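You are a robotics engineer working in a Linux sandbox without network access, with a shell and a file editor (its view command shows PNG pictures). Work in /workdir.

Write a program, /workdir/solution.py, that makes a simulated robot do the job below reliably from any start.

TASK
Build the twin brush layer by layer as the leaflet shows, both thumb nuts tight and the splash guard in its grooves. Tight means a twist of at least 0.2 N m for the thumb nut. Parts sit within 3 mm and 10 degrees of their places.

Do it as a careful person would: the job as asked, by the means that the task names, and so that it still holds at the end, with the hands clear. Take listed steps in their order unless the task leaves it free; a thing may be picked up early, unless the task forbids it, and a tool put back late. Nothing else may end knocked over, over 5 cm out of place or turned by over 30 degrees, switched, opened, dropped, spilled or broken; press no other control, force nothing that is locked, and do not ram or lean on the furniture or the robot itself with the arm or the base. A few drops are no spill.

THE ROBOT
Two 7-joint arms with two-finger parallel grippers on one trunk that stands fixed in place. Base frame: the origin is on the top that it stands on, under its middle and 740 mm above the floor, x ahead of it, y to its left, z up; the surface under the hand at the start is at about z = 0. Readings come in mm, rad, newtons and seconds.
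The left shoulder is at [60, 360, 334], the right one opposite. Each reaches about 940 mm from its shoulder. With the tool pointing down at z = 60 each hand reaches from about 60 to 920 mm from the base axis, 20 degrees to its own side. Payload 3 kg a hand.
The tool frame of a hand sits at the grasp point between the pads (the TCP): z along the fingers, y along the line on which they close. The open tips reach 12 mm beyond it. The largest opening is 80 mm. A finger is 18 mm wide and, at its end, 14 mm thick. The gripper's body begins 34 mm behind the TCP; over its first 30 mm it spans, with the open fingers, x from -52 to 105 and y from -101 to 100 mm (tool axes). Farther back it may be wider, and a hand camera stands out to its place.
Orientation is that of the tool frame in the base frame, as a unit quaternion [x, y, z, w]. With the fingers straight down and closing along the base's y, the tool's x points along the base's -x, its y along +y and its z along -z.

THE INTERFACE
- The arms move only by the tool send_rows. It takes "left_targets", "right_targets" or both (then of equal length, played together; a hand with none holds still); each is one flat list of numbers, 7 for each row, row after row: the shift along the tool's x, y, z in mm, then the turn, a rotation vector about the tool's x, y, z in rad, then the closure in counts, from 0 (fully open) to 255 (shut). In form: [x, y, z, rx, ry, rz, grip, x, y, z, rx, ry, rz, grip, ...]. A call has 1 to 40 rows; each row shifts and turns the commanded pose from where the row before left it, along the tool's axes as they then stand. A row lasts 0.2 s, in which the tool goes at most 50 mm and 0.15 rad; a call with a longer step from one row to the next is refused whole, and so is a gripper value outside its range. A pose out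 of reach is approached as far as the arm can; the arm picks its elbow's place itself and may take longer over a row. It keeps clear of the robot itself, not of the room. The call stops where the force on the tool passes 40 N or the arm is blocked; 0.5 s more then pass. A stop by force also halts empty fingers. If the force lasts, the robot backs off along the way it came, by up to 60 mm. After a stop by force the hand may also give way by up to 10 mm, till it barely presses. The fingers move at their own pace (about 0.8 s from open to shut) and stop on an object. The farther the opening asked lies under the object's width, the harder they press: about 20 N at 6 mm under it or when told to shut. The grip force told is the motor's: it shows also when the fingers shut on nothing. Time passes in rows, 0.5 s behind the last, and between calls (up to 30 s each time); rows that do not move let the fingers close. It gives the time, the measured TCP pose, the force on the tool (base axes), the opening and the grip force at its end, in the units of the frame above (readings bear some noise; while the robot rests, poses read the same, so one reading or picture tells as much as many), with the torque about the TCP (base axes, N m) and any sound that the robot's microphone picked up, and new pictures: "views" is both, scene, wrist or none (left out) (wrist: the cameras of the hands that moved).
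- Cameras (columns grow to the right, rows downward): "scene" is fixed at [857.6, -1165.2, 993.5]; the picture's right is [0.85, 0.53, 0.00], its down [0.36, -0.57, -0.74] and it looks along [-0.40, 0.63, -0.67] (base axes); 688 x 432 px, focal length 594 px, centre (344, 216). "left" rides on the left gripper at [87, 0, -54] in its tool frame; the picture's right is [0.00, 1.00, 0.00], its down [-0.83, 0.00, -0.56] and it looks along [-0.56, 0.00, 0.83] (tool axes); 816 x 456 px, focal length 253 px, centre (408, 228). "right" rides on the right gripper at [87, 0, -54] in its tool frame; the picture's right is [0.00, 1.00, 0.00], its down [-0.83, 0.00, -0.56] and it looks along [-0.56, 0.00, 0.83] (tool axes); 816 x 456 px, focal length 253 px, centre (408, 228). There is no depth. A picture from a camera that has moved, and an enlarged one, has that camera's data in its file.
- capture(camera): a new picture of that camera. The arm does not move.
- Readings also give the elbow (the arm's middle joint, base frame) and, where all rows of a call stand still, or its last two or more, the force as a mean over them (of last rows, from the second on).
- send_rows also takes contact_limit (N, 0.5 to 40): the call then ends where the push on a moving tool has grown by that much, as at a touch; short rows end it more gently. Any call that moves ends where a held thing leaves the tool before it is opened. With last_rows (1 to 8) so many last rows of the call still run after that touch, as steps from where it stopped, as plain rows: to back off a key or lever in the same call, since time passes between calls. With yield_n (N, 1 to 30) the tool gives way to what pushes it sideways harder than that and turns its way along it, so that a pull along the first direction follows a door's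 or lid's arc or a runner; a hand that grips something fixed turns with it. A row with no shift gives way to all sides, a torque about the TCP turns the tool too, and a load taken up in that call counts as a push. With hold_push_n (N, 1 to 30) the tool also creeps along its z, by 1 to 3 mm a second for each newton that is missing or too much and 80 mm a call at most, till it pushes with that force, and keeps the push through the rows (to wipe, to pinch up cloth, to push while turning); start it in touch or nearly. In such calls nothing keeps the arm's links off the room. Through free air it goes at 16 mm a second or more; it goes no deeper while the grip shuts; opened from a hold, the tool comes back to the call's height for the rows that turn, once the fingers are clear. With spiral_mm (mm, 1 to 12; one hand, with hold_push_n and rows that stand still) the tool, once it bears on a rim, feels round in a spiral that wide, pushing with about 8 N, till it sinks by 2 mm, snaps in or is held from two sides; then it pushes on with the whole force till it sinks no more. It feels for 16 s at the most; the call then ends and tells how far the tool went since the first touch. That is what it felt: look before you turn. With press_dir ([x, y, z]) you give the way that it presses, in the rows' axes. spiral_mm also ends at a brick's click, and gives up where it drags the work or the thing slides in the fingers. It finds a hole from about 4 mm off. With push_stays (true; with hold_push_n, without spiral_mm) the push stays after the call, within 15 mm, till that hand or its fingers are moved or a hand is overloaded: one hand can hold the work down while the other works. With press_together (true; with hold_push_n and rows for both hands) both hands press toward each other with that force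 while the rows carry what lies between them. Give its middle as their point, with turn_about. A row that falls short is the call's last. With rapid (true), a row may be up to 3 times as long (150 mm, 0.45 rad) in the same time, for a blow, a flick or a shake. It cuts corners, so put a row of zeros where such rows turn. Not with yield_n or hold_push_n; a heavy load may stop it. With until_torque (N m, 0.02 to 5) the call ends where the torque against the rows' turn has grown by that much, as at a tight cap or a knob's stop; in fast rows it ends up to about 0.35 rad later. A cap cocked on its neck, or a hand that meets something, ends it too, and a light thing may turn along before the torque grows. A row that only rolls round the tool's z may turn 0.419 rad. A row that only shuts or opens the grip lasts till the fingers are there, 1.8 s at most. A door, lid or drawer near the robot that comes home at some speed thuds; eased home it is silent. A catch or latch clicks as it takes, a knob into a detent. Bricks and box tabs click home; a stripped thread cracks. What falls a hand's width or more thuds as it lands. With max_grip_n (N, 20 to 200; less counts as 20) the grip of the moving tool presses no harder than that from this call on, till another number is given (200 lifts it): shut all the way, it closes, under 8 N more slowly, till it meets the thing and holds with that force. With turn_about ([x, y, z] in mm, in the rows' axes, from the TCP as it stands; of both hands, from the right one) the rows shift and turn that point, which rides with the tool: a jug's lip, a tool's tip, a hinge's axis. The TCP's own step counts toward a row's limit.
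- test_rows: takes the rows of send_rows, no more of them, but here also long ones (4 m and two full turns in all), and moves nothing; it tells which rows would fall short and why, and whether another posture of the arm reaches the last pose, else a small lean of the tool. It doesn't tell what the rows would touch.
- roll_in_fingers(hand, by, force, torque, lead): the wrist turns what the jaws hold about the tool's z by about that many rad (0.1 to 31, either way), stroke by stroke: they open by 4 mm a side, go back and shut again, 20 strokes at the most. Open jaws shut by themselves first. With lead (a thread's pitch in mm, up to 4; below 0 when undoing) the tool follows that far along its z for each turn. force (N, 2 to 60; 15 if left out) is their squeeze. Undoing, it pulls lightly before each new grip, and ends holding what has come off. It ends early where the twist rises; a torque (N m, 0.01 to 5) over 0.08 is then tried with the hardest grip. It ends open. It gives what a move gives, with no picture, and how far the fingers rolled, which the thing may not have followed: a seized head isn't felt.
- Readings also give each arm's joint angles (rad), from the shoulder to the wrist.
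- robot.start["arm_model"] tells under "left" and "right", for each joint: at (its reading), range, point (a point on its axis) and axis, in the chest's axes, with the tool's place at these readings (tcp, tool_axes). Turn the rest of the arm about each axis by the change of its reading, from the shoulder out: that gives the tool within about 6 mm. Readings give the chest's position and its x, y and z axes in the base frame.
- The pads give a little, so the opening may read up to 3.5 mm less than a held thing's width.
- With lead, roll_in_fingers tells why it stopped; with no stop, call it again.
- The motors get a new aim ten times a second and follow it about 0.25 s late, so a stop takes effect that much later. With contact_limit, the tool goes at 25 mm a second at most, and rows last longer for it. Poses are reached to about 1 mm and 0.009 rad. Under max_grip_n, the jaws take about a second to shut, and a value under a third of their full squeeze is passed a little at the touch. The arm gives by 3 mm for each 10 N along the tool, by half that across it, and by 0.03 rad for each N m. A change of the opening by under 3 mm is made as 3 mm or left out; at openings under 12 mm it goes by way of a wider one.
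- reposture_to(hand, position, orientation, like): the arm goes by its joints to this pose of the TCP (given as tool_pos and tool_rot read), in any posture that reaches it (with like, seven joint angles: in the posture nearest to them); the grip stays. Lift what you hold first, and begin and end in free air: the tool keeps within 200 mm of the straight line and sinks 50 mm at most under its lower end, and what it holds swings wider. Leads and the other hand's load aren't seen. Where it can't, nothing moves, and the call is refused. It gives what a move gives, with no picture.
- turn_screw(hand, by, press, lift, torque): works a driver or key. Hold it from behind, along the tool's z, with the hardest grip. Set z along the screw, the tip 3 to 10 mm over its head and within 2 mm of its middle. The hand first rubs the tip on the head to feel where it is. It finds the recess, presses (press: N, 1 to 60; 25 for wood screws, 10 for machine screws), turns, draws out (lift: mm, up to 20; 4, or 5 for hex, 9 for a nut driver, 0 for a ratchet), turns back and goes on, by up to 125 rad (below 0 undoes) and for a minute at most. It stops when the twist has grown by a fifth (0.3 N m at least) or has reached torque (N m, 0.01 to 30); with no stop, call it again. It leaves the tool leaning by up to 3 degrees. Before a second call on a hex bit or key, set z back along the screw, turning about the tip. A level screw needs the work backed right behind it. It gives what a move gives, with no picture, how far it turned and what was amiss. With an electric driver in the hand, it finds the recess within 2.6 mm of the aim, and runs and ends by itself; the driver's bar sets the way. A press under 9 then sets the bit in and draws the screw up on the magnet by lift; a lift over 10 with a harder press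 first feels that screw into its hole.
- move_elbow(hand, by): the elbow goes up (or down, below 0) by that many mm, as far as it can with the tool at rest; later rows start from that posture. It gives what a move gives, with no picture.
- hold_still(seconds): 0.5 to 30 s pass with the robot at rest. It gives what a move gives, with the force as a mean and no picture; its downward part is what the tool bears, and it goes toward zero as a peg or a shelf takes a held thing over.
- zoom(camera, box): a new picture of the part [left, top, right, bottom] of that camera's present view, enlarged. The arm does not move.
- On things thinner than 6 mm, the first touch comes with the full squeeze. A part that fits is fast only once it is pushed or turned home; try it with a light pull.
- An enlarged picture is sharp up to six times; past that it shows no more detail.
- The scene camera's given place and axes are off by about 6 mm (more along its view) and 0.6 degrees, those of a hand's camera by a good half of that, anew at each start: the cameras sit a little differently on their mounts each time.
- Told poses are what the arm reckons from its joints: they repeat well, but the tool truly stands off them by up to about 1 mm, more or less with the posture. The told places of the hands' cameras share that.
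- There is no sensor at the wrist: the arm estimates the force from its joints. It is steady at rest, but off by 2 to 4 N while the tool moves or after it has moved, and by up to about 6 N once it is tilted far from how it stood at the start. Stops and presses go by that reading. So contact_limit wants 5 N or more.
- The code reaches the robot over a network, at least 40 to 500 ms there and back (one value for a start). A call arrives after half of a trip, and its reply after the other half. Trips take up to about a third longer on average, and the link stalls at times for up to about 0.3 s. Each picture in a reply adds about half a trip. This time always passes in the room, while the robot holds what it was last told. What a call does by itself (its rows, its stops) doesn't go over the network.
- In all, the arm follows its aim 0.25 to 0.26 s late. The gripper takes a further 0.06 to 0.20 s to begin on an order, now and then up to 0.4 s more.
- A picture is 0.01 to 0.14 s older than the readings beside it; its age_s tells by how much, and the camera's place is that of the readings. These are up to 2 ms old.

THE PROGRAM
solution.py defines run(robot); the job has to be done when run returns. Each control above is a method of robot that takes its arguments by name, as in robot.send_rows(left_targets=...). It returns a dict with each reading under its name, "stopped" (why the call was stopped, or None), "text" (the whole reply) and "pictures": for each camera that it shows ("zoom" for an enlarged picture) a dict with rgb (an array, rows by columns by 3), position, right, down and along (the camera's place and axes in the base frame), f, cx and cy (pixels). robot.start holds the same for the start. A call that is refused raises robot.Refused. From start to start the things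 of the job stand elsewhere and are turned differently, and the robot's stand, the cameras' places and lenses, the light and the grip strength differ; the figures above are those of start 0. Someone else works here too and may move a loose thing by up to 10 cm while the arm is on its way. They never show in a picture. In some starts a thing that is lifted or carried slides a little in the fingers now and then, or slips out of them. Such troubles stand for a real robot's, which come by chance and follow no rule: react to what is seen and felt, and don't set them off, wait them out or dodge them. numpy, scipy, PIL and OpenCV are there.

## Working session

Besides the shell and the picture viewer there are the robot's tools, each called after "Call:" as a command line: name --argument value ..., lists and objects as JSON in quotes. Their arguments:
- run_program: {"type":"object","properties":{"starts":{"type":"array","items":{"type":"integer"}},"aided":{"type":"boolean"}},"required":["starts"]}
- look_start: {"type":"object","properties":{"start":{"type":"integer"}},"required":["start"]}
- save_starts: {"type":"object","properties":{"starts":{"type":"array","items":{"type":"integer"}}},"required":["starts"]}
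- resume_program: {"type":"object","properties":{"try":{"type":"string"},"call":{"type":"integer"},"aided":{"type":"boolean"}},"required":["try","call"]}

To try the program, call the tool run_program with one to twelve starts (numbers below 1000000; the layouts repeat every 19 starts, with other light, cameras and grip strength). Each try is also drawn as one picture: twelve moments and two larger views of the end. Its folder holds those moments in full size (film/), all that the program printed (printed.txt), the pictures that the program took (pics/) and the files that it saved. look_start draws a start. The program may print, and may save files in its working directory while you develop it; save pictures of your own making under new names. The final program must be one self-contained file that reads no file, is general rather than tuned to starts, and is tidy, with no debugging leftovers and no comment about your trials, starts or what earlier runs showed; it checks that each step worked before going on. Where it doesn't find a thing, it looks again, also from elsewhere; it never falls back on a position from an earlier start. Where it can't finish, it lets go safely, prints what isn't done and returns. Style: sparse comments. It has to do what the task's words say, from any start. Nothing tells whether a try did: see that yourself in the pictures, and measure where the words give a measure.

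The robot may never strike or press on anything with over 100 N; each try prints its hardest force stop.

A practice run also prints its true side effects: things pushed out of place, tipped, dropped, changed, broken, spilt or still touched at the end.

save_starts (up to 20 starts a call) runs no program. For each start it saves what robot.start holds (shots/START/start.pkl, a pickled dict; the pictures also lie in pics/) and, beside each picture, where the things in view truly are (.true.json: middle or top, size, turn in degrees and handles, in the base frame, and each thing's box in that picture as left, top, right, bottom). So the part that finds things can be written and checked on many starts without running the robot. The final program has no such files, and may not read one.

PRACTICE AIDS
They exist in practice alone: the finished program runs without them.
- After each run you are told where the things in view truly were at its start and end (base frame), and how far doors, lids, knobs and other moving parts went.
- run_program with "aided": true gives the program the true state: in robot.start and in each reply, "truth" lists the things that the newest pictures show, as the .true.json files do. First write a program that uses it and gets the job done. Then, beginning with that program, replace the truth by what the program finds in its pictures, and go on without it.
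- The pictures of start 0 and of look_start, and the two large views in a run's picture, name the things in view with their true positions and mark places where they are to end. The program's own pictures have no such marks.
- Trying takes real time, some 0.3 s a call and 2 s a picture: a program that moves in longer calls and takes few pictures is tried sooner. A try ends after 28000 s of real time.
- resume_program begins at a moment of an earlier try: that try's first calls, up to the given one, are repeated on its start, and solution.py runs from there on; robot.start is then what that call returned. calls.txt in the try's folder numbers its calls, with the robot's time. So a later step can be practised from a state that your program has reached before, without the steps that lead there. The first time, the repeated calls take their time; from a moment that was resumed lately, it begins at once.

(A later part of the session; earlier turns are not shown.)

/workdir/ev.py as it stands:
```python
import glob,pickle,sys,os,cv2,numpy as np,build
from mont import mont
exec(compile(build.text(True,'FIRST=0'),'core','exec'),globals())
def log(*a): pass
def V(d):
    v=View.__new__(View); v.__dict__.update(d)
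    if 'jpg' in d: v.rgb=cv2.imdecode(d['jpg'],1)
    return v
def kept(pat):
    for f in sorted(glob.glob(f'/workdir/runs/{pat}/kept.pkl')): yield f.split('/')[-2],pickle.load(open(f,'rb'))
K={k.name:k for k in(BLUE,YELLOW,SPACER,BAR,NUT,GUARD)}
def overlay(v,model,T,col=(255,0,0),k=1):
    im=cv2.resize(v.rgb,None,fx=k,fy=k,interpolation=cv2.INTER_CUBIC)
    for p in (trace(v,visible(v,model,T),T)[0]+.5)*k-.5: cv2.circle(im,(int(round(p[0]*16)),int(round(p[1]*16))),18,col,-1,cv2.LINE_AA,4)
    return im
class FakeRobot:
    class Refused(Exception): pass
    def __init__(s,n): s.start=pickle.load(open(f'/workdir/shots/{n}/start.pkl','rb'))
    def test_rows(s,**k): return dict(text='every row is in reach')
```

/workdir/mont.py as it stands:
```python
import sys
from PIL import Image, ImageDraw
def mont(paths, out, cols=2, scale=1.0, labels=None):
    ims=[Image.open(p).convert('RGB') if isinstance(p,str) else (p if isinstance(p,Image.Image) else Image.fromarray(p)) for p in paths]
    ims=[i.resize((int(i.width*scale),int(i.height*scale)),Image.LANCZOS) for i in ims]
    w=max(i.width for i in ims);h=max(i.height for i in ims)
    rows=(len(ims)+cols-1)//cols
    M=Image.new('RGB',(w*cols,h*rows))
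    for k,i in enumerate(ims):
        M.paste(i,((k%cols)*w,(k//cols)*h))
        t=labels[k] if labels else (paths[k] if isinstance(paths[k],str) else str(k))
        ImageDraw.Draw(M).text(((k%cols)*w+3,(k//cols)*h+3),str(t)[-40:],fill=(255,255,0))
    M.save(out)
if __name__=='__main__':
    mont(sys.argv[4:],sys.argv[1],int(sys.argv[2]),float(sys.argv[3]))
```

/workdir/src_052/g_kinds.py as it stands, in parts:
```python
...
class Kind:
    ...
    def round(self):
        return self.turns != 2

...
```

Call:
run_program --starts '[52,53,54,55,56,57,58,59,60,61,62,63]'

```text
start 52: the program ran to its end; ended at 956 s after 769 calls; force stops 1, the hardest at 40 N; side effects: none; picture: runs/052_start52/film.png
truly, at the start (base frame, mm): blue brush ring middle [287.0, -422.0, 7.0], turned 93.0 degrees; spacer middle [593.0, -271.0, 16.0], turned 76.0 degrees; yellow brush ring middle [451.0, -436.0, 16.0], turned -51.0 degrees; spacer middle [467.0, -92.0, 16.0], turned 47.0 degrees; blue brush ring middle [334.0, -170.0, 16.0], turned -138.0 degrees; spacer middle [530.0, -215.0, 16.0], turned -125.0 degrees; yellow brush ring middle [516.0, -337.0, 16.0], turned -43.0 degrees; spacer middle [185.0, 73.0, 16.0], turned 18.0 degrees; blue brush ring middle [214.0, -182.0, 16.0], turned 35.0 degrees; spacer middle [636.0, -380.0, 16.0], turned -11.0 degrees; yellow brush ring middle [548.0, -504.0, 16.0], turned -160.0 degrees; spacer middle [100.0, -121.0, 16.0], turned -63.0 degrees; blue brush ring middle [378.0, -43.0, 16.0], turned -45.0 degrees; spacer middle [571.0, -588.0, 16.0], turned 122.0 degrees; bridge bar middle [357.0, -322.0, 21.0], turned -45.0 degrees; splash guard middle [283.0, 35.0, 59.0], turned -45.0 degrees
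truly, at the end (base frame, mm): blue brush ring middle [410.0, -233.0, 87.0], turned -166.0 degrees; spacer middle [446.0, -270.0, 60.0], turned 75.0 degrees; yellow brush ring middle [446.0, -269.0, 46.0], turned -45.0 degrees; spacer middle [446.0, -269.0, 88.0], turned 15.0 degrees; blue brush ring middle [410.0, -233.0, 32.0], turned -165.0 degrees; spacer middle [410.0, -233.0, 101.0], turned -46.0 degrees; yellow brush ring middle [446.0, -269.0, 74.0], turned -45.0 degrees; blue brush ring middle [410.0, -232.0, 115.0], turned 74.0 degrees; spacer middle [410.0, -232.0, 46.0], turned 14.0 degrees; yellow brush ring middle [447.0, -270.0, 102.0], turned -165.0 degrees; spacer middle [446.0, -270.0, 116.0], turned -106.0 degrees; blue brush ring middle [410.0, -232.0, 60.0], turned -46.0 degrees; spacer middle [446.0, -269.0, 32.0], turned -165.0 degrees; bridge bar middle [428.0, -251.0, 127.0], turned -46.0 degrees; splash guard middle [464.0, -216.0, 75.0], turned -45.0 degrees; thumb nut middle [446.0, -270.0, 141.0], turned -176.0 degrees
Trouble: the fingers did not close on the yellow ring.
Trouble: the thumb nut left the fingers.
Trouble: the thumb nut left the fingers.
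ANOMALY 716 stops so far: 1, the hardest at 40 N / stopped in row 7 (right hand): the force on the tool passed its limit at 40 N (the readings are from after the stop); the commanded pose is now the measured one
The twin brush is built.

start 53: the program ran to its end; ended at 837 s after 654 calls; force stops 0; side effects: none; picture: runs/052_start53/film.png
truly, at the start (base frame, mm): blue brush ring middle [349.0, -403.0, 13.0], turned -58.0 degrees; spacer middle [441.0, -123.0, 16.0], turned -78.0 degrees; yellow brush ring middle [269.0, -364.0, 7.0], turned -134.0 degrees; spacer middle [526.0, -168.0, 16.0], turned 54.0 degrees; blue brush ring middle [339.0, -134.0, 16.0], turned -23.0 degrees; spacer middle [581.0, -243.0, 16.0], turned -8.0 degrees; yellow brush ring middle [583.0, -354.0, 16.0], turned 59.0 degrees; spacer middle [390.0, -30.0, 16.0], turned -157.0 degrees; blue brush ring middle [185.0, -148.0, 16.0], turned 109.0 degrees; spacer middle [658.0, -296.0, 16.0], turned 52.0 degrees; yellow brush ring middle [393.0, -552.0, 7.0], turned -14.0 degrees; spacer middle [117.0, -43.0, 16.0], turned 64.0 degrees; blue brush ring middle [272.0, -67.0, 16.0], turned 21.0 degrees; spacer middle [570.0, -451.0, 16.0], turned -147.0 degrees; bridge bar middle [357.0, -322.0, 21.0], turned -45.0 degrees; splash guard middle [283.0, 35.0, 59.0], turned -45.0 degrees
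truly, at the end (base frame, mm): blue brush ring middle [410.0, -232.0, 87.0], turned 13.0 degrees; spacer middle [446.0, -270.0, 88.0], turned -106.0 degrees; yellow brush ring middle [446.0, -270.0, 102.0], turned -166.0 degrees; spacer middle [446.0, -270.0, 116.0], turned 73.0 degrees; blue brush ring middle [410.0, -233.0, 60.0], turned -46.0 degrees; spacer middle [446.0, -270.0, 60.0], turned -46.0 degrees; yellow brush ring middle [446.0, -269.0, 46.0], turned 74.0 degrees; spacer middle [410.0, -232.0, 101.0], turned -167.0 degrees; blue brush ring middle [410.0, -232.0, 115.0], turned 13.0 degrees; spacer middle [446.0, -269.0, 32.0], turned 74.0 degrees; yellow brush ring middle [446.0, -270.0, 74.0], turned 14.0 degrees; blue brush ring middle [410.0, -233.0, 32.0], turned 14.0 degrees; spacer middle [410.0, -232.0, 46.0], turned -106.0 degrees; bridge bar middle [427.0, -251.0, 127.0], turned -47.0 degrees; splash guard middle [463.0, -216.0, 75.0], turned -46.0 degrees; thumb nut middle [446.0, -270.0, 141.0], turned -54.0 degrees
The twin brush is built.

start 54: the program ran to its end; ended at 1035 s after 874 calls; force stops 0; side effects: none; picture: runs/052_start54/film.png
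truly, at the start (base frame, mm): blue brush ring middle [216.0, -262.0, 14.0], turned -146.0 degrees; spacer middle [549.0, -174.0, 16.0], turned 59.0 degrees; yellow brush ring middle [412.0, -388.0, 16.0], turned 47.0 degrees; spacer middle [437.0, -62.0, 16.0], turned 107.0 degrees; blue brush ring middle [339.0, -134.0, 16.0], turned -23.0 degrees; spacer middle [648.0, -355.0, 16.0], turned 157.0 degrees; yellow brush ring middle [571.0, -314.0, 16.0], turned 177.0 degrees; spacer middle [310.0, 57.0, 16.0], turned -48.0 degrees; blue brush ring middle [104.0, -164.0, 11.0], turned -149.0 degrees; spacer middle [484.0, -119.0, 16.0], turned -179.0 degrees; yellow brush ring middle [440.0, -496.0, 12.0], turned 60.0 degrees; spacer middle [136.0, -27.0, 16.0], turned 60.0 degrees; blue brush ring middle [206.0, -62.0, 16.0], turned 91.0 degrees; spacer middle [623.0, -558.0, 16.0], turned -137.0 degrees; bridge bar middle [357.0, -322.0, 21.0], turned -45.0 degrees; splash guard middle [283.0, 35.0, 59.0], turned -45.0 degrees
truly, at the end (base frame, mm): blue brush ring middle [409.0, -233.0, 116.0], turned -167.0 degrees; spacer middle [409.0, -232.0, 74.0], turned 71.0 degrees; yellow brush ring middle [446.0, -269.0, 74.0], turned 74.0 degrees; spacer middle [409.0, -232.0, 102.0], turned 73.0 degrees; blue brush ring middle [409.0, -232.0, 32.0], turned -46.0 degrees; spacer middle [409.0, -232.0, 46.0], turned -166.0 degrees; yellow brush ring middle [446.0, -270.0, 46.0], turned -167.0 degrees; spacer middle [445.0, -270.0, 116.0], turned -166.0 degrees; blue brush ring middle [409.0, -232.0, 88.0], turned 134.0 degrees; spacer middle [445.0, -269.0, 88.0], turned 134.0 degrees; yellow brush ring middle [445.0, -269.0, 102.0], turned 133.0 degrees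; blue brush ring middle [409.0, -232.0, 60.0], turned 74.0 degrees; spacer middle [445.0, -270.0, 32.0], turned -105.0 degrees; bridge bar middle [427.0, -252.0, 127.0], turned -47.0 degrees; splash guard middle [283.0, 35.0, 59.0], turned -45.0 degrees; thumb nut middle [409.0, -232.0, 141.0], turned -84.0 degrees
Trouble: the fingers did not close on the blue ring.
Trouble: the thumb nut left the fingers.
Trouble: the thumb nut is no longer where it was seen.
Trouble: the thumb nut is no longer where it was seen.
Trouble: the thumb nut is no longer where it was seen.
Trouble: the thumb nut is no longer where it was seen.
Trouble: the thumb nut is no longer where it was seen.
Trouble: the thumb nut is no longer where it was seen.
Trouble: the thumb nut is no longer where it was seen.
Trouble: the thumb nut is no longer where it was seen.
Trouble: the thumb nut is no longer where it was seen.
Trouble: the thumb nut is no longer where it was seen.
Trouble: the thumb nut is no longer where it was seen.
Giving up: the trouble does not go away.
Not fitted: thumb nut, splash guard.

start 55: the program ran to its end; ended at 1197 s after 758 calls; force stops 0; side effects: none; picture: runs/052_start55/film.png
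truly, at the start (base frame, mm): blue brush ring middle [201.0, -246.0, 14.0], turned -32.0 degrees; spacer middle [626.0, -342.0, 16.0], turned -21.0 degrees; yellow brush ring middle [417.0, -457.0, 15.0], turned 29.0 degrees; spacer middle [463.0, -114.0, 16.0], turned 123.0 degrees; blue brush ring middle [389.0, -79.0, 16.0], turned -161.0 degrees; spacer middle [549.0, -192.0, 16.0], turned 112.0 degrees; yellow brush ring middle [522.0, -334.0, 16.0], turned -149.0 degrees; spacer middle [329.0, 80.0, 16.0], turned -116.0 degrees; blue brush ring middle [76.0, -206.0, 7.0], turned -26.0 degrees; spacer middle [608.0, -279.0, 16.0], turned -70.0 degrees; yellow brush ring middle [503.0, -499.0, 16.0], turned -59.0 degrees; blue brush ring middle [171.0, 34.0, 16.0], turned -106.0 degrees; spacer middle [578.0, -593.0, 16.0], turned 73.0 degrees; bridge bar middle [357.0, -322.0, 21.0], turned -45.0 degrees; splash guard middle [283.0, 35.0, 59.0], turned -45.0 degrees; thumb nut middle [94.0, 2.0, 18.0], turned 58.0 degrees
truly, at the end (base frame, mm): blue brush ring middle [410.0, -233.0, 116.0], turned 14.0 degrees; spacer middle [446.0, -269.0, 32.0], turned 14.0 degrees; yellow brush ring middle [446.0, -270.0, 102.0], turned 74.0 degrees; spacer middle [409.0, -233.0, 102.0], turned 74.0 degrees; blue brush ring middle [409.0, -232.0, 32.0], turned -166.0 degrees; spacer middle [446.0, -270.0, 60.0], turned 134.0 degrees; yellow brush ring middle [446.0, -270.0, 46.0], turned -166.0 degrees; spacer middle [446.0, -270.0, 116.0], turned 135.0 degrees; blue brush ring middle [410.0, -233.0, 88.0], turned -107.0 degrees; spacer middle [410.0, -233.0, 74.0], turned -47.0 degrees; yellow brush ring middle [446.0, -269.0, 74.0], turned -46.0 degrees; blue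 brush ring middle [410.0, -233.0, 60.0], turned -167.0 degrees; spacer middle [410.0, -233.0, 46.0], turned 135.0 degrees; bridge bar middle [427.0, -251.0, 127.0], turned -46.0 degrees; splash guard middle [463.0, -216.0, 75.0], turned -46.0 degrees; thumb nut middle [446.0, -270.0, 141.0], turned -170.0 degrees
Trouble: the spacer left the fingers.
The twin brush is built.

start 56: the program ran to its end; ended at 995 s after 745 calls; force stops 0; side effects: none; picture: runs/052_start56/film.png
truly, at the start (base frame, mm): blue brush ring middle [197.0, -247.0, 13.0], turned 103.0 degrees; spacer middle [596.0, -405.0, 16.0], turned -45.0 degrees; yellow brush ring middle [409.0, -439.0, 16.0], turned -120.0 degrees; spacer middle [451.0, -78.0, 16.0], turned 55.0 degrees; blue brush ring middle [333.0, -151.0, 16.0], turned -127.0 degrees; spacer middle [610.0, -273.0, 16.0], turned 42.0 degrees; yellow brush ring middle [518.0, -355.0, 16.0], turned 179.0 degrees; spacer middle [368.0, -42.0, 16.0], turned 6.0 degrees; blue brush ring middle [239.0, -357.0, 7.0], turned 158.0 degrees; spacer middle [634.0, -361.0, 16.0], turned 97.0 degrees; yellow brush ring middle [505.0, -498.0, 16.0], turned -27.0 degrees; spacer middle [123.0, -106.0, 16.0], turned 156.0 degrees; blue brush ring middle [210.0, -21.0, 16.0], turned -30.0 degrees; spacer middle [629.0, -614.0, 16.0], turned 49.0 degrees; bridge bar middle [357.0, -322.0, 21.0], turned -45.0 degrees; splash guard middle [283.0, 35.0, 59.0], turned -45.0 degrees
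truly, at the end (base frame, mm): blue brush ring middle [410.0, -233.0, 116.0], turned 73.0 degrees; spacer middle [446.0, -270.0, 60.0], turned -46.0 degrees; yellow brush ring middle [446.0, -270.0, 74.0], turned -46.0 degrees; blue brush ring middle [410.0, -233.0, 32.0], turned -166.0 degrees; spacer middle [410.0, -232.0, 74.0], turned 73.0 degrees; yellow brush ring middle [446.0, -270.0, 102.0], turned -166.0 degrees; spacer middle [410.0, -232.0, 102.0], turned -46.0 degrees; blue brush ring middle [410.0, -233.0, 88.0], turned -106.0 degrees; spacer middle [446.0, -269.0, 32.0], turned 134.0 degrees; yellow brush ring middle [446.0, -270.0, 46.0], turned 14.0 degrees; spacer middle [446.0, -270.0, 116.0], turned 73.0 degrees; blue brush ring middle [410.0, -233.0, 60.0], turned -46.0 degrees; spacer middle [409.0, -232.0, 46.0], turned 74.0 degrees; bridge bar middle [427.0, -252.0, 127.0], turned -47.0 degrees; splash guard middle [464.0, -217.0, 75.0], turned -46.0 degrees; thumb nut middle [446.0, -270.0, 141.0], turned 118.0 degrees
Trouble: the blue ring is no longer where it was seen.
Trouble: the spacer is no longer where it was seen.
Trouble: the spacer left the fingers.
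The twin brush is built.

start 57: the program ran to its end; ended at 957 s after 761 calls; force stops 1, the hardest at 40 N; side effects: none; picture: runs/052_start57/film.png
truly, at the start (base frame, mm): blue brush ring middle [320.0, -465.0, 7.0], turned 60.0 degrees; spacer middle [503.0, -344.0, 16.0], turned 14.0 degrees; yellow brush ring middle [225.0, -270.0, 14.0], turned -58.0 degrees; spacer middle [604.0, -315.0, 16.0], turned -39.0 degrees; blue brush ring middle [339.0, -134.0, 16.0], turned -23.0 degrees; spacer middle [460.0, -144.0, 16.0], turned 73.0 degrees; yellow brush ring middle [668.0, -359.0, 16.0], turned 3.0 degrees; spacer middle [111.0, 8.0, 16.0], turned 125.0 degrees; blue brush ring middle [121.0, -170.0, 13.0], turned -108.0 degrees; spacer middle [539.0, -203.0, 16.0], turned -42.0 degrees; yellow brush ring middle [507.0, -497.0, 16.0], turned 81.0 degrees; spacer middle [249.0, -170.0, 16.0], turned 66.0 degrees; blue brush ring middle [310.0, 83.0, 16.0], turned 111.0 degrees; spacer middle [635.0, -522.0, 16.0], turned -167.0 degrees; bridge bar middle [357.0, -322.0, 21.0], turned -45.0 degrees; splash guard middle [283.0, 35.0, 59.0], turned -45.0 degrees
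truly, at the end (base frame, mm): blue brush ring middle [409.0, -232.0, 60.0], turned 134.0 degrees; spacer middle [410.0, -232.0, 74.0], turned 13.0 degrees; yellow brush ring middle [445.0, -269.0, 102.0], turned -107.0 degrees; spacer middle [409.0, -232.0, 46.0], turned -47.0 degrees; blue brush ring middle [410.0, -232.0, 32.0], turned -45.0 degrees; spacer middle [409.0, -232.0, 102.0], turned 13.0 degrees; yellow brush ring middle [445.0, -269.0, 74.0], turned 13.0 degrees; spacer middle [446.0, -269.0, 88.0], turned 73.0 degrees; blue brush ring middle [410.0, -232.0, 116.0], turned -167.0 degrees; spacer middle [446.0, -269.0, 60.0], turned -46.0 degrees; yellow brush ring middle [445.0, -269.0, 46.0], turned 134.0 degrees; spacer middle [446.0, -270.0, 116.0], turned 133.0 degrees; blue brush ring middle [409.0, -232.0, 88.0], turned 73.0 degrees; spacer middle [446.0, -269.0, 32.0], turned -106.0 degrees; bridge bar middle [427.0, -250.0, 127.0], turned -47.0 degrees; splash guard middle [463.0, -216.0, 75.0], turned -46.0 degrees
Trouble: the bridge bar left the fingers.
Trouble: the blue ring left the fingers.
ANOMALY 723 stops so far: 1, the hardest at 40 N / stopped in row 10 (right hand): the force on the tool passed its limit at 40 N (the readings are from after the stop); the commanded pose is now the measured one
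The twin brush is built.

start 58: the program ran to its end; ended at 979 s after 821 calls; force stops 0; side effects: none; picture: runs/052_start58/film.png
truly, at the start (base frame, mm): blue brush ring middle [283.0, -425.0, 10.0], turned 37.0 degrees; spacer middle [691.0, -337.0, 14.0], turned -66.0 degrees; yellow brush ring middle [393.0, -464.0, 16.0], turned -134.0 degrees; spacer middle [265.0, -178.0, 16.0], turned 88.0 degrees; blue brush ring middle [449.0, -168.0, 16.0], turned 43.0 degrees; spacer middle [477.0, -368.0, 16.0], turned 39.0 degrees; yellow brush ring middle [592.0, -384.0, 16.0], turned -12.0 degrees; spacer middle [203.0, -43.0, 16.0], turned 28.0 degrees; blue brush ring middle [100.0, -232.0, 11.0], turned 105.0 degrees; spacer middle [497.0, -244.0, 16.0], turned -119.0 degrees; yellow brush ring middle [489.0, -489.0, 16.0], turned 46.0 degrees; spacer middle [168.0, -163.0, 16.0], turned -144.0 degrees; blue brush ring middle [281.0, 46.0, 16.0], turned -145.0 degrees; spacer middle [607.0, -645.0, 16.0], turned -168.0 degrees; bridge bar middle [322.0, -357.0, 21.0], turned -45.0 degrees; splash guard middle [247.0, 0.0, 59.0], turned -45.0 degrees
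truly, at the end (base frame, mm): blue brush ring middle [374.0, -268.0, 32.0], turned 75.0 degrees; spacer middle [410.0, -305.0, 116.0], turned 14.0 degrees; yellow brush ring middle [411.0, -305.0, 46.0], turned -105.0 degrees; spacer middle [374.0, -268.0, 74.0], turned 75.0 degrees; blue brush ring middle [374.0, -268.0, 60.0], turned 75.0 degrees; spacer middle [411.0, -305.0, 60.0], turned 75.0 degrees; yellow brush ring middle [410.0, -305.0, 74.0], turned 15.0 degrees; spacer middle [411.0, -305.0, 88.0], turned -46.0 degrees; blue brush ring middle [374.0, -268.0, 116.0], turned 74.0 degrees; spacer middle [374.0, -268.0, 46.0], turned -105.0 degrees; yellow brush ring middle [411.0, -305.0, 102.0], turned 74.0 degrees; spacer middle [374.0, -268.0, 102.0], turned -106.0 degrees; blue brush ring middle [375.0, -268.0, 88.0], turned 136.0 degrees; spacer middle [411.0, -305.0, 32.0], turned -105.0 degrees; bridge bar middle [392.0, -287.0, 127.0], turned -47.0 degrees; splash guard middle [428.0, -252.0, 75.0], turned -46.0 degrees
The twin brush is built.

start 59: the program ran to its end; ended at 884 s after 772 calls; force stops 0; side effects: none; picture: runs/052_start59/film.png
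truly, at the start (base frame, mm): blue brush ring middle [189.0, -160.0, 16.0], turned -111.0 degrees; spacer middle [596.0, -405.0, 16.0], turned -45.0 degrees; yellow brush ring middle [477.0, -407.0, 16.0], turned -34.0 degrees; spacer middle [525.0, -181.0, 16.0], turned -103.0 degrees; blue brush ring middle [463.0, -115.0, 16.0], turned -118.0 degrees; spacer middle [612.0, -243.0, 16.0], turned -39.0 degrees; yellow brush ring middle [550.0, -349.0, 16.0], turned -162.0 degrees; spacer middle [315.0, 95.0, 16.0], turned -20.0 degrees; blue brush ring middle [221.0, -353.0, 7.0], turned -112.0 degrees; spacer middle [633.0, -322.0, 16.0], turned 23.0 degrees; yellow brush ring middle [425.0, -468.0, 15.0], turned -140.0 degrees; spacer middle [40.0, -208.0, 7.0], turned -115.0 degrees; blue brush ring middle [257.0, -95.0, 16.0], turned -166.0 degrees; spacer middle [660.0, -604.0, 16.0], turned -58.0 degrees; bridge bar middle [357.0, -322.0, 21.0], turned -45.0 degrees; splash guard middle [283.0, 35.0, 59.0], turned -45.0 degrees
truly, at the end (base frame, mm): blue brush ring middle [410.0, -233.0, 88.0], turned -106.0 degrees; spacer middle [446.0, -269.0, 60.0], turned -45.0 degrees; yellow brush ring middle [446.0, -270.0, 46.0], turned 15.0 degrees; spacer middle [410.0, -232.0, 102.0], turned -106.0 degrees; blue brush ring middle [410.0, -233.0, 32.0], turned -166.0 degrees; spacer middle [410.0, -232.0, 74.0], turned 14.0 degrees; yellow brush ring middle [447.0, -269.0, 74.0], turned -165.0 degrees; spacer middle [447.0, -269.0, 88.0], turned -105.0 degrees; blue brush ring middle [410.0, -232.0, 116.0], turned -106.0 degrees; spacer middle [410.0, -233.0, 46.0], turned 75.0 degrees; yellow brush ring middle [447.0, -270.0, 102.0], turned -44.0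 degrees; spacer middle [447.0, -270.0, 116.0], turned -104.0 degrees; blue brush ring middle [410.0, -233.0, 60.0], turned 135.0 degrees; spacer middle [447.0, -270.0, 32.0], turned -45.0 degrees; bridge bar middle [428.0, -252.0, 127.0], turned -46.0 degrees; splash guard middle [464.0, -216.0, 75.0], turned -45.0 degrees
Trouble: the fingers did not close on the spacer.
Trouble: the yellow ring left the fingers.
The twin brush is built.

start 60: the program ran to its end; ended at 893 s after 717 calls; force stops 0; side effects: none; picture: runs/052_start60/film.png
truly, at the start (base frame, mm): blue brush ring middle [120.0, -184.0, 10.0], turned 75.0 degrees; spacer middle [711.0, -320.0, 16.0], turned -34.0 degrees; yellow brush ring middle [374.0, -444.0, 10.0], turned -98.0 degrees; spacer middle [495.0, -151.0, 16.0], turned 171.0 degrees; blue brush ring middle [411.0, -60.0, 16.0], turned 121.0 degrees; spacer middle [622.0, -402.0, 16.0], turned -168.0 degrees; yellow brush ring middle [600.0, -290.0, 16.0], turned -169.0 degrees; spacer middle [319.0, 78.0, 16.0], turned 163.0 degrees; blue brush ring middle [212.0, -285.0, 10.0], turned 110.0 degrees; spacer middle [663.0, -357.0, 16.0], turned -174.0 degrees; yellow brush ring middle [536.0, -579.0, 15.0], turned -78.0 degrees; spacer middle [102.0, -55.0, 16.0], turned 54.0 degrees; blue brush ring middle [226.0, 21.0, 16.0], turned -138.0 degrees; spacer middle [664.0, -606.0, 16.0], turned 100.0 degrees; bridge bar middle [357.0, -322.0, 21.0], turned -45.0 degrees; splash guard middle [283.0, 35.0, 59.0], turned -45.0 degrees
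truly, at the end (base frame, mm): blue brush ring middle [410.0, -233.0, 88.0], turned 14.0 degrees; spacer middle [410.0, -233.0, 74.0], turned 14.0 degrees; yellow brush ring middle [446.0, -270.0, 102.0], turned -46.0 degrees; spacer middle [410.0, -233.0, 102.0], turned -166.0 degrees; blue brush ring middle [410.0, -233.0, 32.0], turned 74.0 degrees; spacer middle [446.0, -270.0, 60.0], turned -166.0 degrees; yellow brush ring middle [446.0, -269.0, 46.0], turned -166.0 degrees; spacer middle [446.0, -270.0, 116.0], turned 74.0 degrees; blue brush ring middle [410.0, -233.0, 116.0], turned 74.0 degrees; spacer middle [410.0, -233.0, 46.0], turned -166.0 degrees; yellow brush ring middle [446.0, -270.0, 74.0], turned -46.0 degrees; spacer middle [446.0, -270.0, 88.0], turned 14.0 degrees; blue brush ring middle [410.0, -233.0, 60.0], turned 134.0 degrees; spacer middle [446.0, -269.0, 32.0], turned 134.0 degrees; bridge bar middle [428.0, -252.0, 127.0], turned -46.0 degrees; splash guard middle [464.0, -216.0, 75.0], turned -46.0 degrees
Trouble: the blue ring left the fingers.
The twin brush is built.

start 61: the program ran to its end; ended at 791 s after 665 calls; force stops 0; side effects: none; picture: runs/052_start61/film.png
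truly, at the start (base frame, mm): blue brush ring middle [203.0, -193.0, 16.0], turned 90.0 degrees; spacer middle [626.0, -404.0, 16.0], turned 176.0 degrees; yellow brush ring middle [441.0, -570.0, 7.0], turned 141.0 degrees; spacer middle [438.0, -59.0, 16.0], turned 157.0 degrees; blue brush ring middle [339.0, -134.0, 16.0], turned -23.0 degrees; spacer middle [590.0, -226.0, 16.0], turned 152.0 degrees; yellow brush ring middle [544.0, -340.0, 16.0], turned -12.0 degrees; spacer middle [244.0, -23.0, 16.0], turned -72.0 degrees; blue brush ring middle [270.0, -341.0, 10.0], turned 111.0 degrees; spacer middle [667.0, -346.0, 16.0], turned -167.0 degrees; yellow brush ring middle [544.0, -474.0, 16.0], turned 10.0 degrees; spacer middle [78.0, -126.0, 13.0], turned -173.0 degrees; blue brush ring middle [327.0, 95.0, 15.0], turned 128.0 degrees; spacer middle [624.0, -514.0, 16.0], turned -106.0 degrees; bridge bar middle [357.0, -322.0, 21.0], turned -45.0 degrees; splash guard middle [283.0, 35.0, 59.0], turned -45.0 degrees
truly, at the end (base frame, mm): blue brush ring middle [409.0, -232.0, 88.0], turned 134.0 degrees; spacer middle [446.0, -270.0, 60.0], turned -165.0 degrees; yellow brush ring middle [446.0, -269.0, 46.0], turned -165.0 degrees; blue brush ring middle [409.0, -232.0, 32.0], turned -46.0 degrees; spacer middle [410.0, -233.0, 74.0], turned -166.0 degrees; yellow brush ring middle [446.0, -269.0, 102.0], turned 15.0 degrees; blue brush ring middle [409.0, -232.0, 116.0], turned 74.0 degrees; spacer middle [409.0, -232.0, 46.0], turned -106.0 degrees; yellow brush ring middle [446.0, -269.0, 74.0], turned 15.0 degrees; spacer middle [446.0, -269.0, 116.0], turned 135.0 degrees; blue brush ring middle [410.0, -232.0, 60.0], turned 74.0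 degrees; spacer middle [446.0, -269.0, 32.0], turned -105.0 degrees; bridge bar middle [427.0, -251.0, 127.0], turned -46.0 degrees; splash guard middle [463.0, -216.0, 75.0], turned -46.0 degrees; thumb nut middle [446.0, -269.0, 141.0], turned 179.0 degrees; thumb nut middle [409.0, -232.0, 141.0], turned -126.0 degrees
The twin brush is built.

start 62: the program ran to its end; ended at 840 s after 690 calls; force stops 0; side effects: none; picture: runs/052_start62/film.png
truly, at the start (base frame, mm): blue brush ring middle [450.0, -405.0, 16.0], turned -42.0 degrees; spacer middle [596.0, -405.0, 16.0], turned -45.0 degrees; yellow brush ring middle [438.0, -546.0, 7.0], turned -110.0 degrees; spacer middle [462.0, -134.0, 16.0], turned -19.0 degrees; blue brush ring middle [390.0, -74.0, 16.0], turned 148.0 degrees; spacer middle [513.0, -164.0, 16.0], turned -42.0 degrees; yellow brush ring middle [520.0, -356.0, 16.0], turned 18.0 degrees; spacer middle [322.0, 53.0, 16.0], turned 9.0 degrees; blue brush ring middle [248.0, -257.0, 16.0], turned 66.0 degrees; spacer middle [609.0, -289.0, 16.0], turned 123.0 degrees; yellow brush ring middle [477.0, -640.0, 7.0], turned 150.0 degrees; spacer middle [126.0, -40.0, 16.0], turned -113.0 degrees; blue brush ring middle [260.0, -109.0, 16.0], turned -22.0 degrees; spacer middle [694.0, -568.0, 16.0], turned -41.0 degrees; bridge bar middle [357.0, -322.0, 21.0], turned -45.0 degrees; splash guard middle [283.0, 35.0, 59.0], turned -45.0 degrees
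truly, at the end (base frame, mm): blue brush ring middle [410.0, -233.0, 60.0], turned -46.0 degrees; spacer middle [410.0, -233.0, 46.0], turned 14.0 degrees; yellow brush ring middle [446.0, -270.0, 46.0], turned -46.0 degrees; spacer middle [446.0, -270.0, 88.0], turned -46.0 degrees; blue brush ring middle [410.0, -232.0, 32.0], turned 134.0 degrees; spacer middle [410.0, -233.0, 102.0], turned 13.0 degrees; yellow brush ring middle [446.0, -270.0, 74.0], turned 14.0 degrees; spacer middle [446.0, -270.0, 116.0], turned -106.0 degrees; blue brush ring middle [410.0, -232.0, 116.0], turned 133.0 degrees; spacer middle [447.0, -270.0, 60.0], turned 134.0 degrees; yellow brush ring middle [446.0, -270.0, 102.0], turned -166.0 degrees; blue brush ring middle [410.0, -232.0, 88.0], turned -46.0 degrees; spacer middle [447.0, -270.0, 32.0], turned 14.0 degrees; bridge bar middle [427.0, -251.0, 127.0], turned -47.0 degrees; splash guard middle [463.0, -216.0, 75.0], turned -46.0 degrees; thumb nut middle [446.0, -270.0, 141.0], turned 107.0 degrees
The twin brush is built.

start 63: the program ran to its end; ended at 849 s after 720 calls; force stops 0; side effects: none; picture: runs/052_start63/film.png
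truly, at the start (base frame, mm): blue brush ring middle [301.0, -369.0, 10.0], turned -74.0 degrees; spacer middle [617.0, -405.0, 16.0], turned 179.0 degrees; yellow brush ring middle [427.0, -390.0, 16.0], turned -50.0 degrees; spacer middle [546.0, -170.0, 16.0], turned 39.0 degrees; blue brush ring middle [339.0, -134.0, 16.0], turned -23.0 degrees; spacer middle [624.0, -240.0, 16.0], turned -134.0 degrees; yellow brush ring middle [544.0, -340.0, 16.0], turned -12.0 degrees; spacer middle [303.0, -40.0, 16.0], turned 19.0 degrees; blue brush ring middle [205.0, -134.0, 16.0], turned -1.0 degrees; spacer middle [653.0, -355.0, 16.0], turned -46.0 degrees; yellow brush ring middle [512.0, -564.0, 13.0], turned 99.0 degrees; spacer middle [92.0, -148.0, 12.0], turned 129.0 degrees; blue brush ring middle [144.0, 36.0, 16.0], turned 8.0 degrees; spacer middle [632.0, -583.0, 16.0], turned -20.0 degrees; bridge bar middle [357.0, -322.0, 21.0], turned -45.0 degrees; splash guard middle [283.0, 35.0, 59.0], turned -45.0 degrees
truly, at the end (base frame, mm): blue brush ring middle [410.0, -232.0, 60.0], turned -46.0 degrees; spacer middle [410.0, -233.0, 46.0], turned -165.0 degrees; yellow brush ring middle [446.0, -270.0, 74.0], turned -46.0 degrees; spacer middle [446.0, -270.0, 88.0], turned 14.0 degrees; blue brush ring middle [410.0, -232.0, 32.0], turned -45.0 degrees; spacer middle [410.0, -232.0, 74.0], turned -166.0 degrees; yellow brush ring middle [447.0, -270.0, 46.0], turned 14.0 degrees; spacer middle [410.0, -233.0, 102.0], turned 14.0 degrees; blue brush ring middle [410.0, -232.0, 116.0], turned 14.0 degrees; spacer middle [446.0, -270.0, 60.0], turned -46.0 degrees; yellow brush ring middle [446.0, -270.0, 102.0], turned -165.0 degrees; spacer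 middle [446.0, -269.0, 116.0], turned 15.0 degrees; blue brush ring middle [410.0, -232.0, 88.0], turned -46.0 degrees; spacer middle [446.0, -269.0, 32.0], turned 15.0 degrees; bridge bar middle [427.0, -251.0, 127.0], turned -46.0 degrees; splash guard middle [464.0, -216.0, 75.0], turned -45.0 degrees
The twin brush is built.
```

```bash
cd /workdir && grep -n -B6 -A14 "left the fingers" runs/052_start54/log.txt | cut -c1-200 | head -40; for d in runs/052_start*; do grep -B3 "left the fingers" $d/log.txt | grep -E "NOT ARR|stage" | tail -3 | sed -E 's/\[[-0-9. ]*\] (stop|hear).*//' | cut -c1-130; done; cat > s2.py <<'EOF'
from ev import *
for name,ks in kept('052_start54'):
    ex=[k for k in ks if k['tag']=='examine' and k['kind']=='thumb nut']
    print([(k['guess'][:3,3].round().tolist(),round(k['quality'],2)) for k in ex])
    ims=[cv2.resize(V(k['views'][0]).rgb,(408,228)) for k in ex[1:10]]
    cv2.imwrite('v/a.png',np.vstack([np.hstack(ims[i:i+3]) for i in (0,3,6)])[...,::-1])
EOF
python3 s2.py
```

```text
224-base 3 0.75 [-0.2 0.3] -44.92
225-STATE 15 STEP thumb nut [-26.   0. 141.] call 472 t 531.00
226-examine thumb nut 0.68 [724.3 -540.7 19.4] 0.00
227-grasp [724.3 -540.7 27.4] roll -108.53 tilt 0.00 rel 0.00 fold 608.61 room 5.00
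228-gripped 25.40 [22.3]
229-NOT ARRIVED [[724.0, -541.0, 97.0]] [724.3 -540.9 97.8] [0.1 0.8 -0.4 1.6 0.4 0.8 0.9] stopped in row 3 (right hand): the held thing left the tool; the commanded pose is now the measured one
230:TROUBLE Trouble('the thumb nut left the fingers') 542.30
231-base 3 0.74 [0.0 -0.2] -44.71
232-on base thumb nut 0.12 [-1.4 -0.2 13.6]
233-survey [('thu', 191, 68, 18), ('thu', 785, -545, 9), ('spl', 284, 36, 59)]
234-examine thumb nut 0.40 [786.0 -544.3 6.7] 0.00
235-TROUBLE Trouble('the thumb nut is no longer where it was seen') 570.40
236-base 3 0.81 [-0.3 0.0] -44.75
237-on base thumb nut 0.10 [-0.5 3.0 11.4]
238-survey [('thu', 189, 70, 18), ('thu', 786, -544, 9), ('spl', 284, 36, 59)]
239-examine thumb nut 0.90 [191.4 69.5 18.5] 0.00
240-grasp [191.4 69.5 26.5] roll 107.02 tilt 0.00 rel 0.00 fold 374.75 room 2.40
241-gripped 25.40 [22.1]
242-in hand thumb nut 0.82 [-0.1 0.1 8.4] change [-0.4 0.1 -0.2] [-0.1 0.0 0.0]
243-   stage 164.90 [-0.2 0.2 164.7] [-0.4 -0.1 -0.0] [0.9 -1.4 0.4] True
244-   stage 161.90 [-0.0 -0.2 161.7] [0.2 0.1 -0.0] [0.3 -1.0 1.2] True
NOT ARRIVED [[497.0, -502.0, 97.0]] [496.4 -502.0 96.3] 
NOT ARRIVED [[724.0, -541.0, 97.0]] [724.3 -540.9 97.8] 
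NOT ARRIVED [[464.0, -114.0, 214.0], [447.0, -270.0, 172.0]] [463.9 -114.3 104.1] 
NOT ARRIVED [[451.0, -77.0, 214.0], [446.0, -270.0, 171.0]] [449.1 -169.0 193.7] 
NOT ARRIVED [[352.0, -349.0, 98.0]] [351.8 -349.3 98.2] 
NOT ARRIVED [[323.0, 95.0, 214.0], [524.0, -494.0, 214.0], [524.0, -494.0, 66.0]] [411.0 -163.9 214.5] 
NOT ARRIVED [[550.0, -350.0, 214.0], [446.0, -269.0, 171.0]] [468.2 -286.4 180.7] 
NOT ARRIVED [[428.0, -251.0, 214.0], [617.0, -451.0, 214.0], [617.0, -451.0, 70.0]] [591.4 -422.9 212.9] 
[([727.0, -543.0, 18.0], 0.68), ([785.0, -545.0, 9.0], 0.4), ([189.0, 70.0, 18.0], 0.9), ([786.0, -544.0, 9.0], 0.46), ([783.0, -543.0, 9.0], 0.39), ([787.0, -543.0, 9.0], 0.41), ([786.0, -543.0, 9.0], 0.41), ([784.0, -543.0, 9.0], 0.38), ([786.0, -544.0, 9.0], 0.39), ([784.0, -543.0, 9.0], 0.4), ([783.0, -544.0, 9.0], 0.39), ([783.0, -544.0, 9.0], 0.4), ([781.0, -543.0, 9.0], 0.41)]
```

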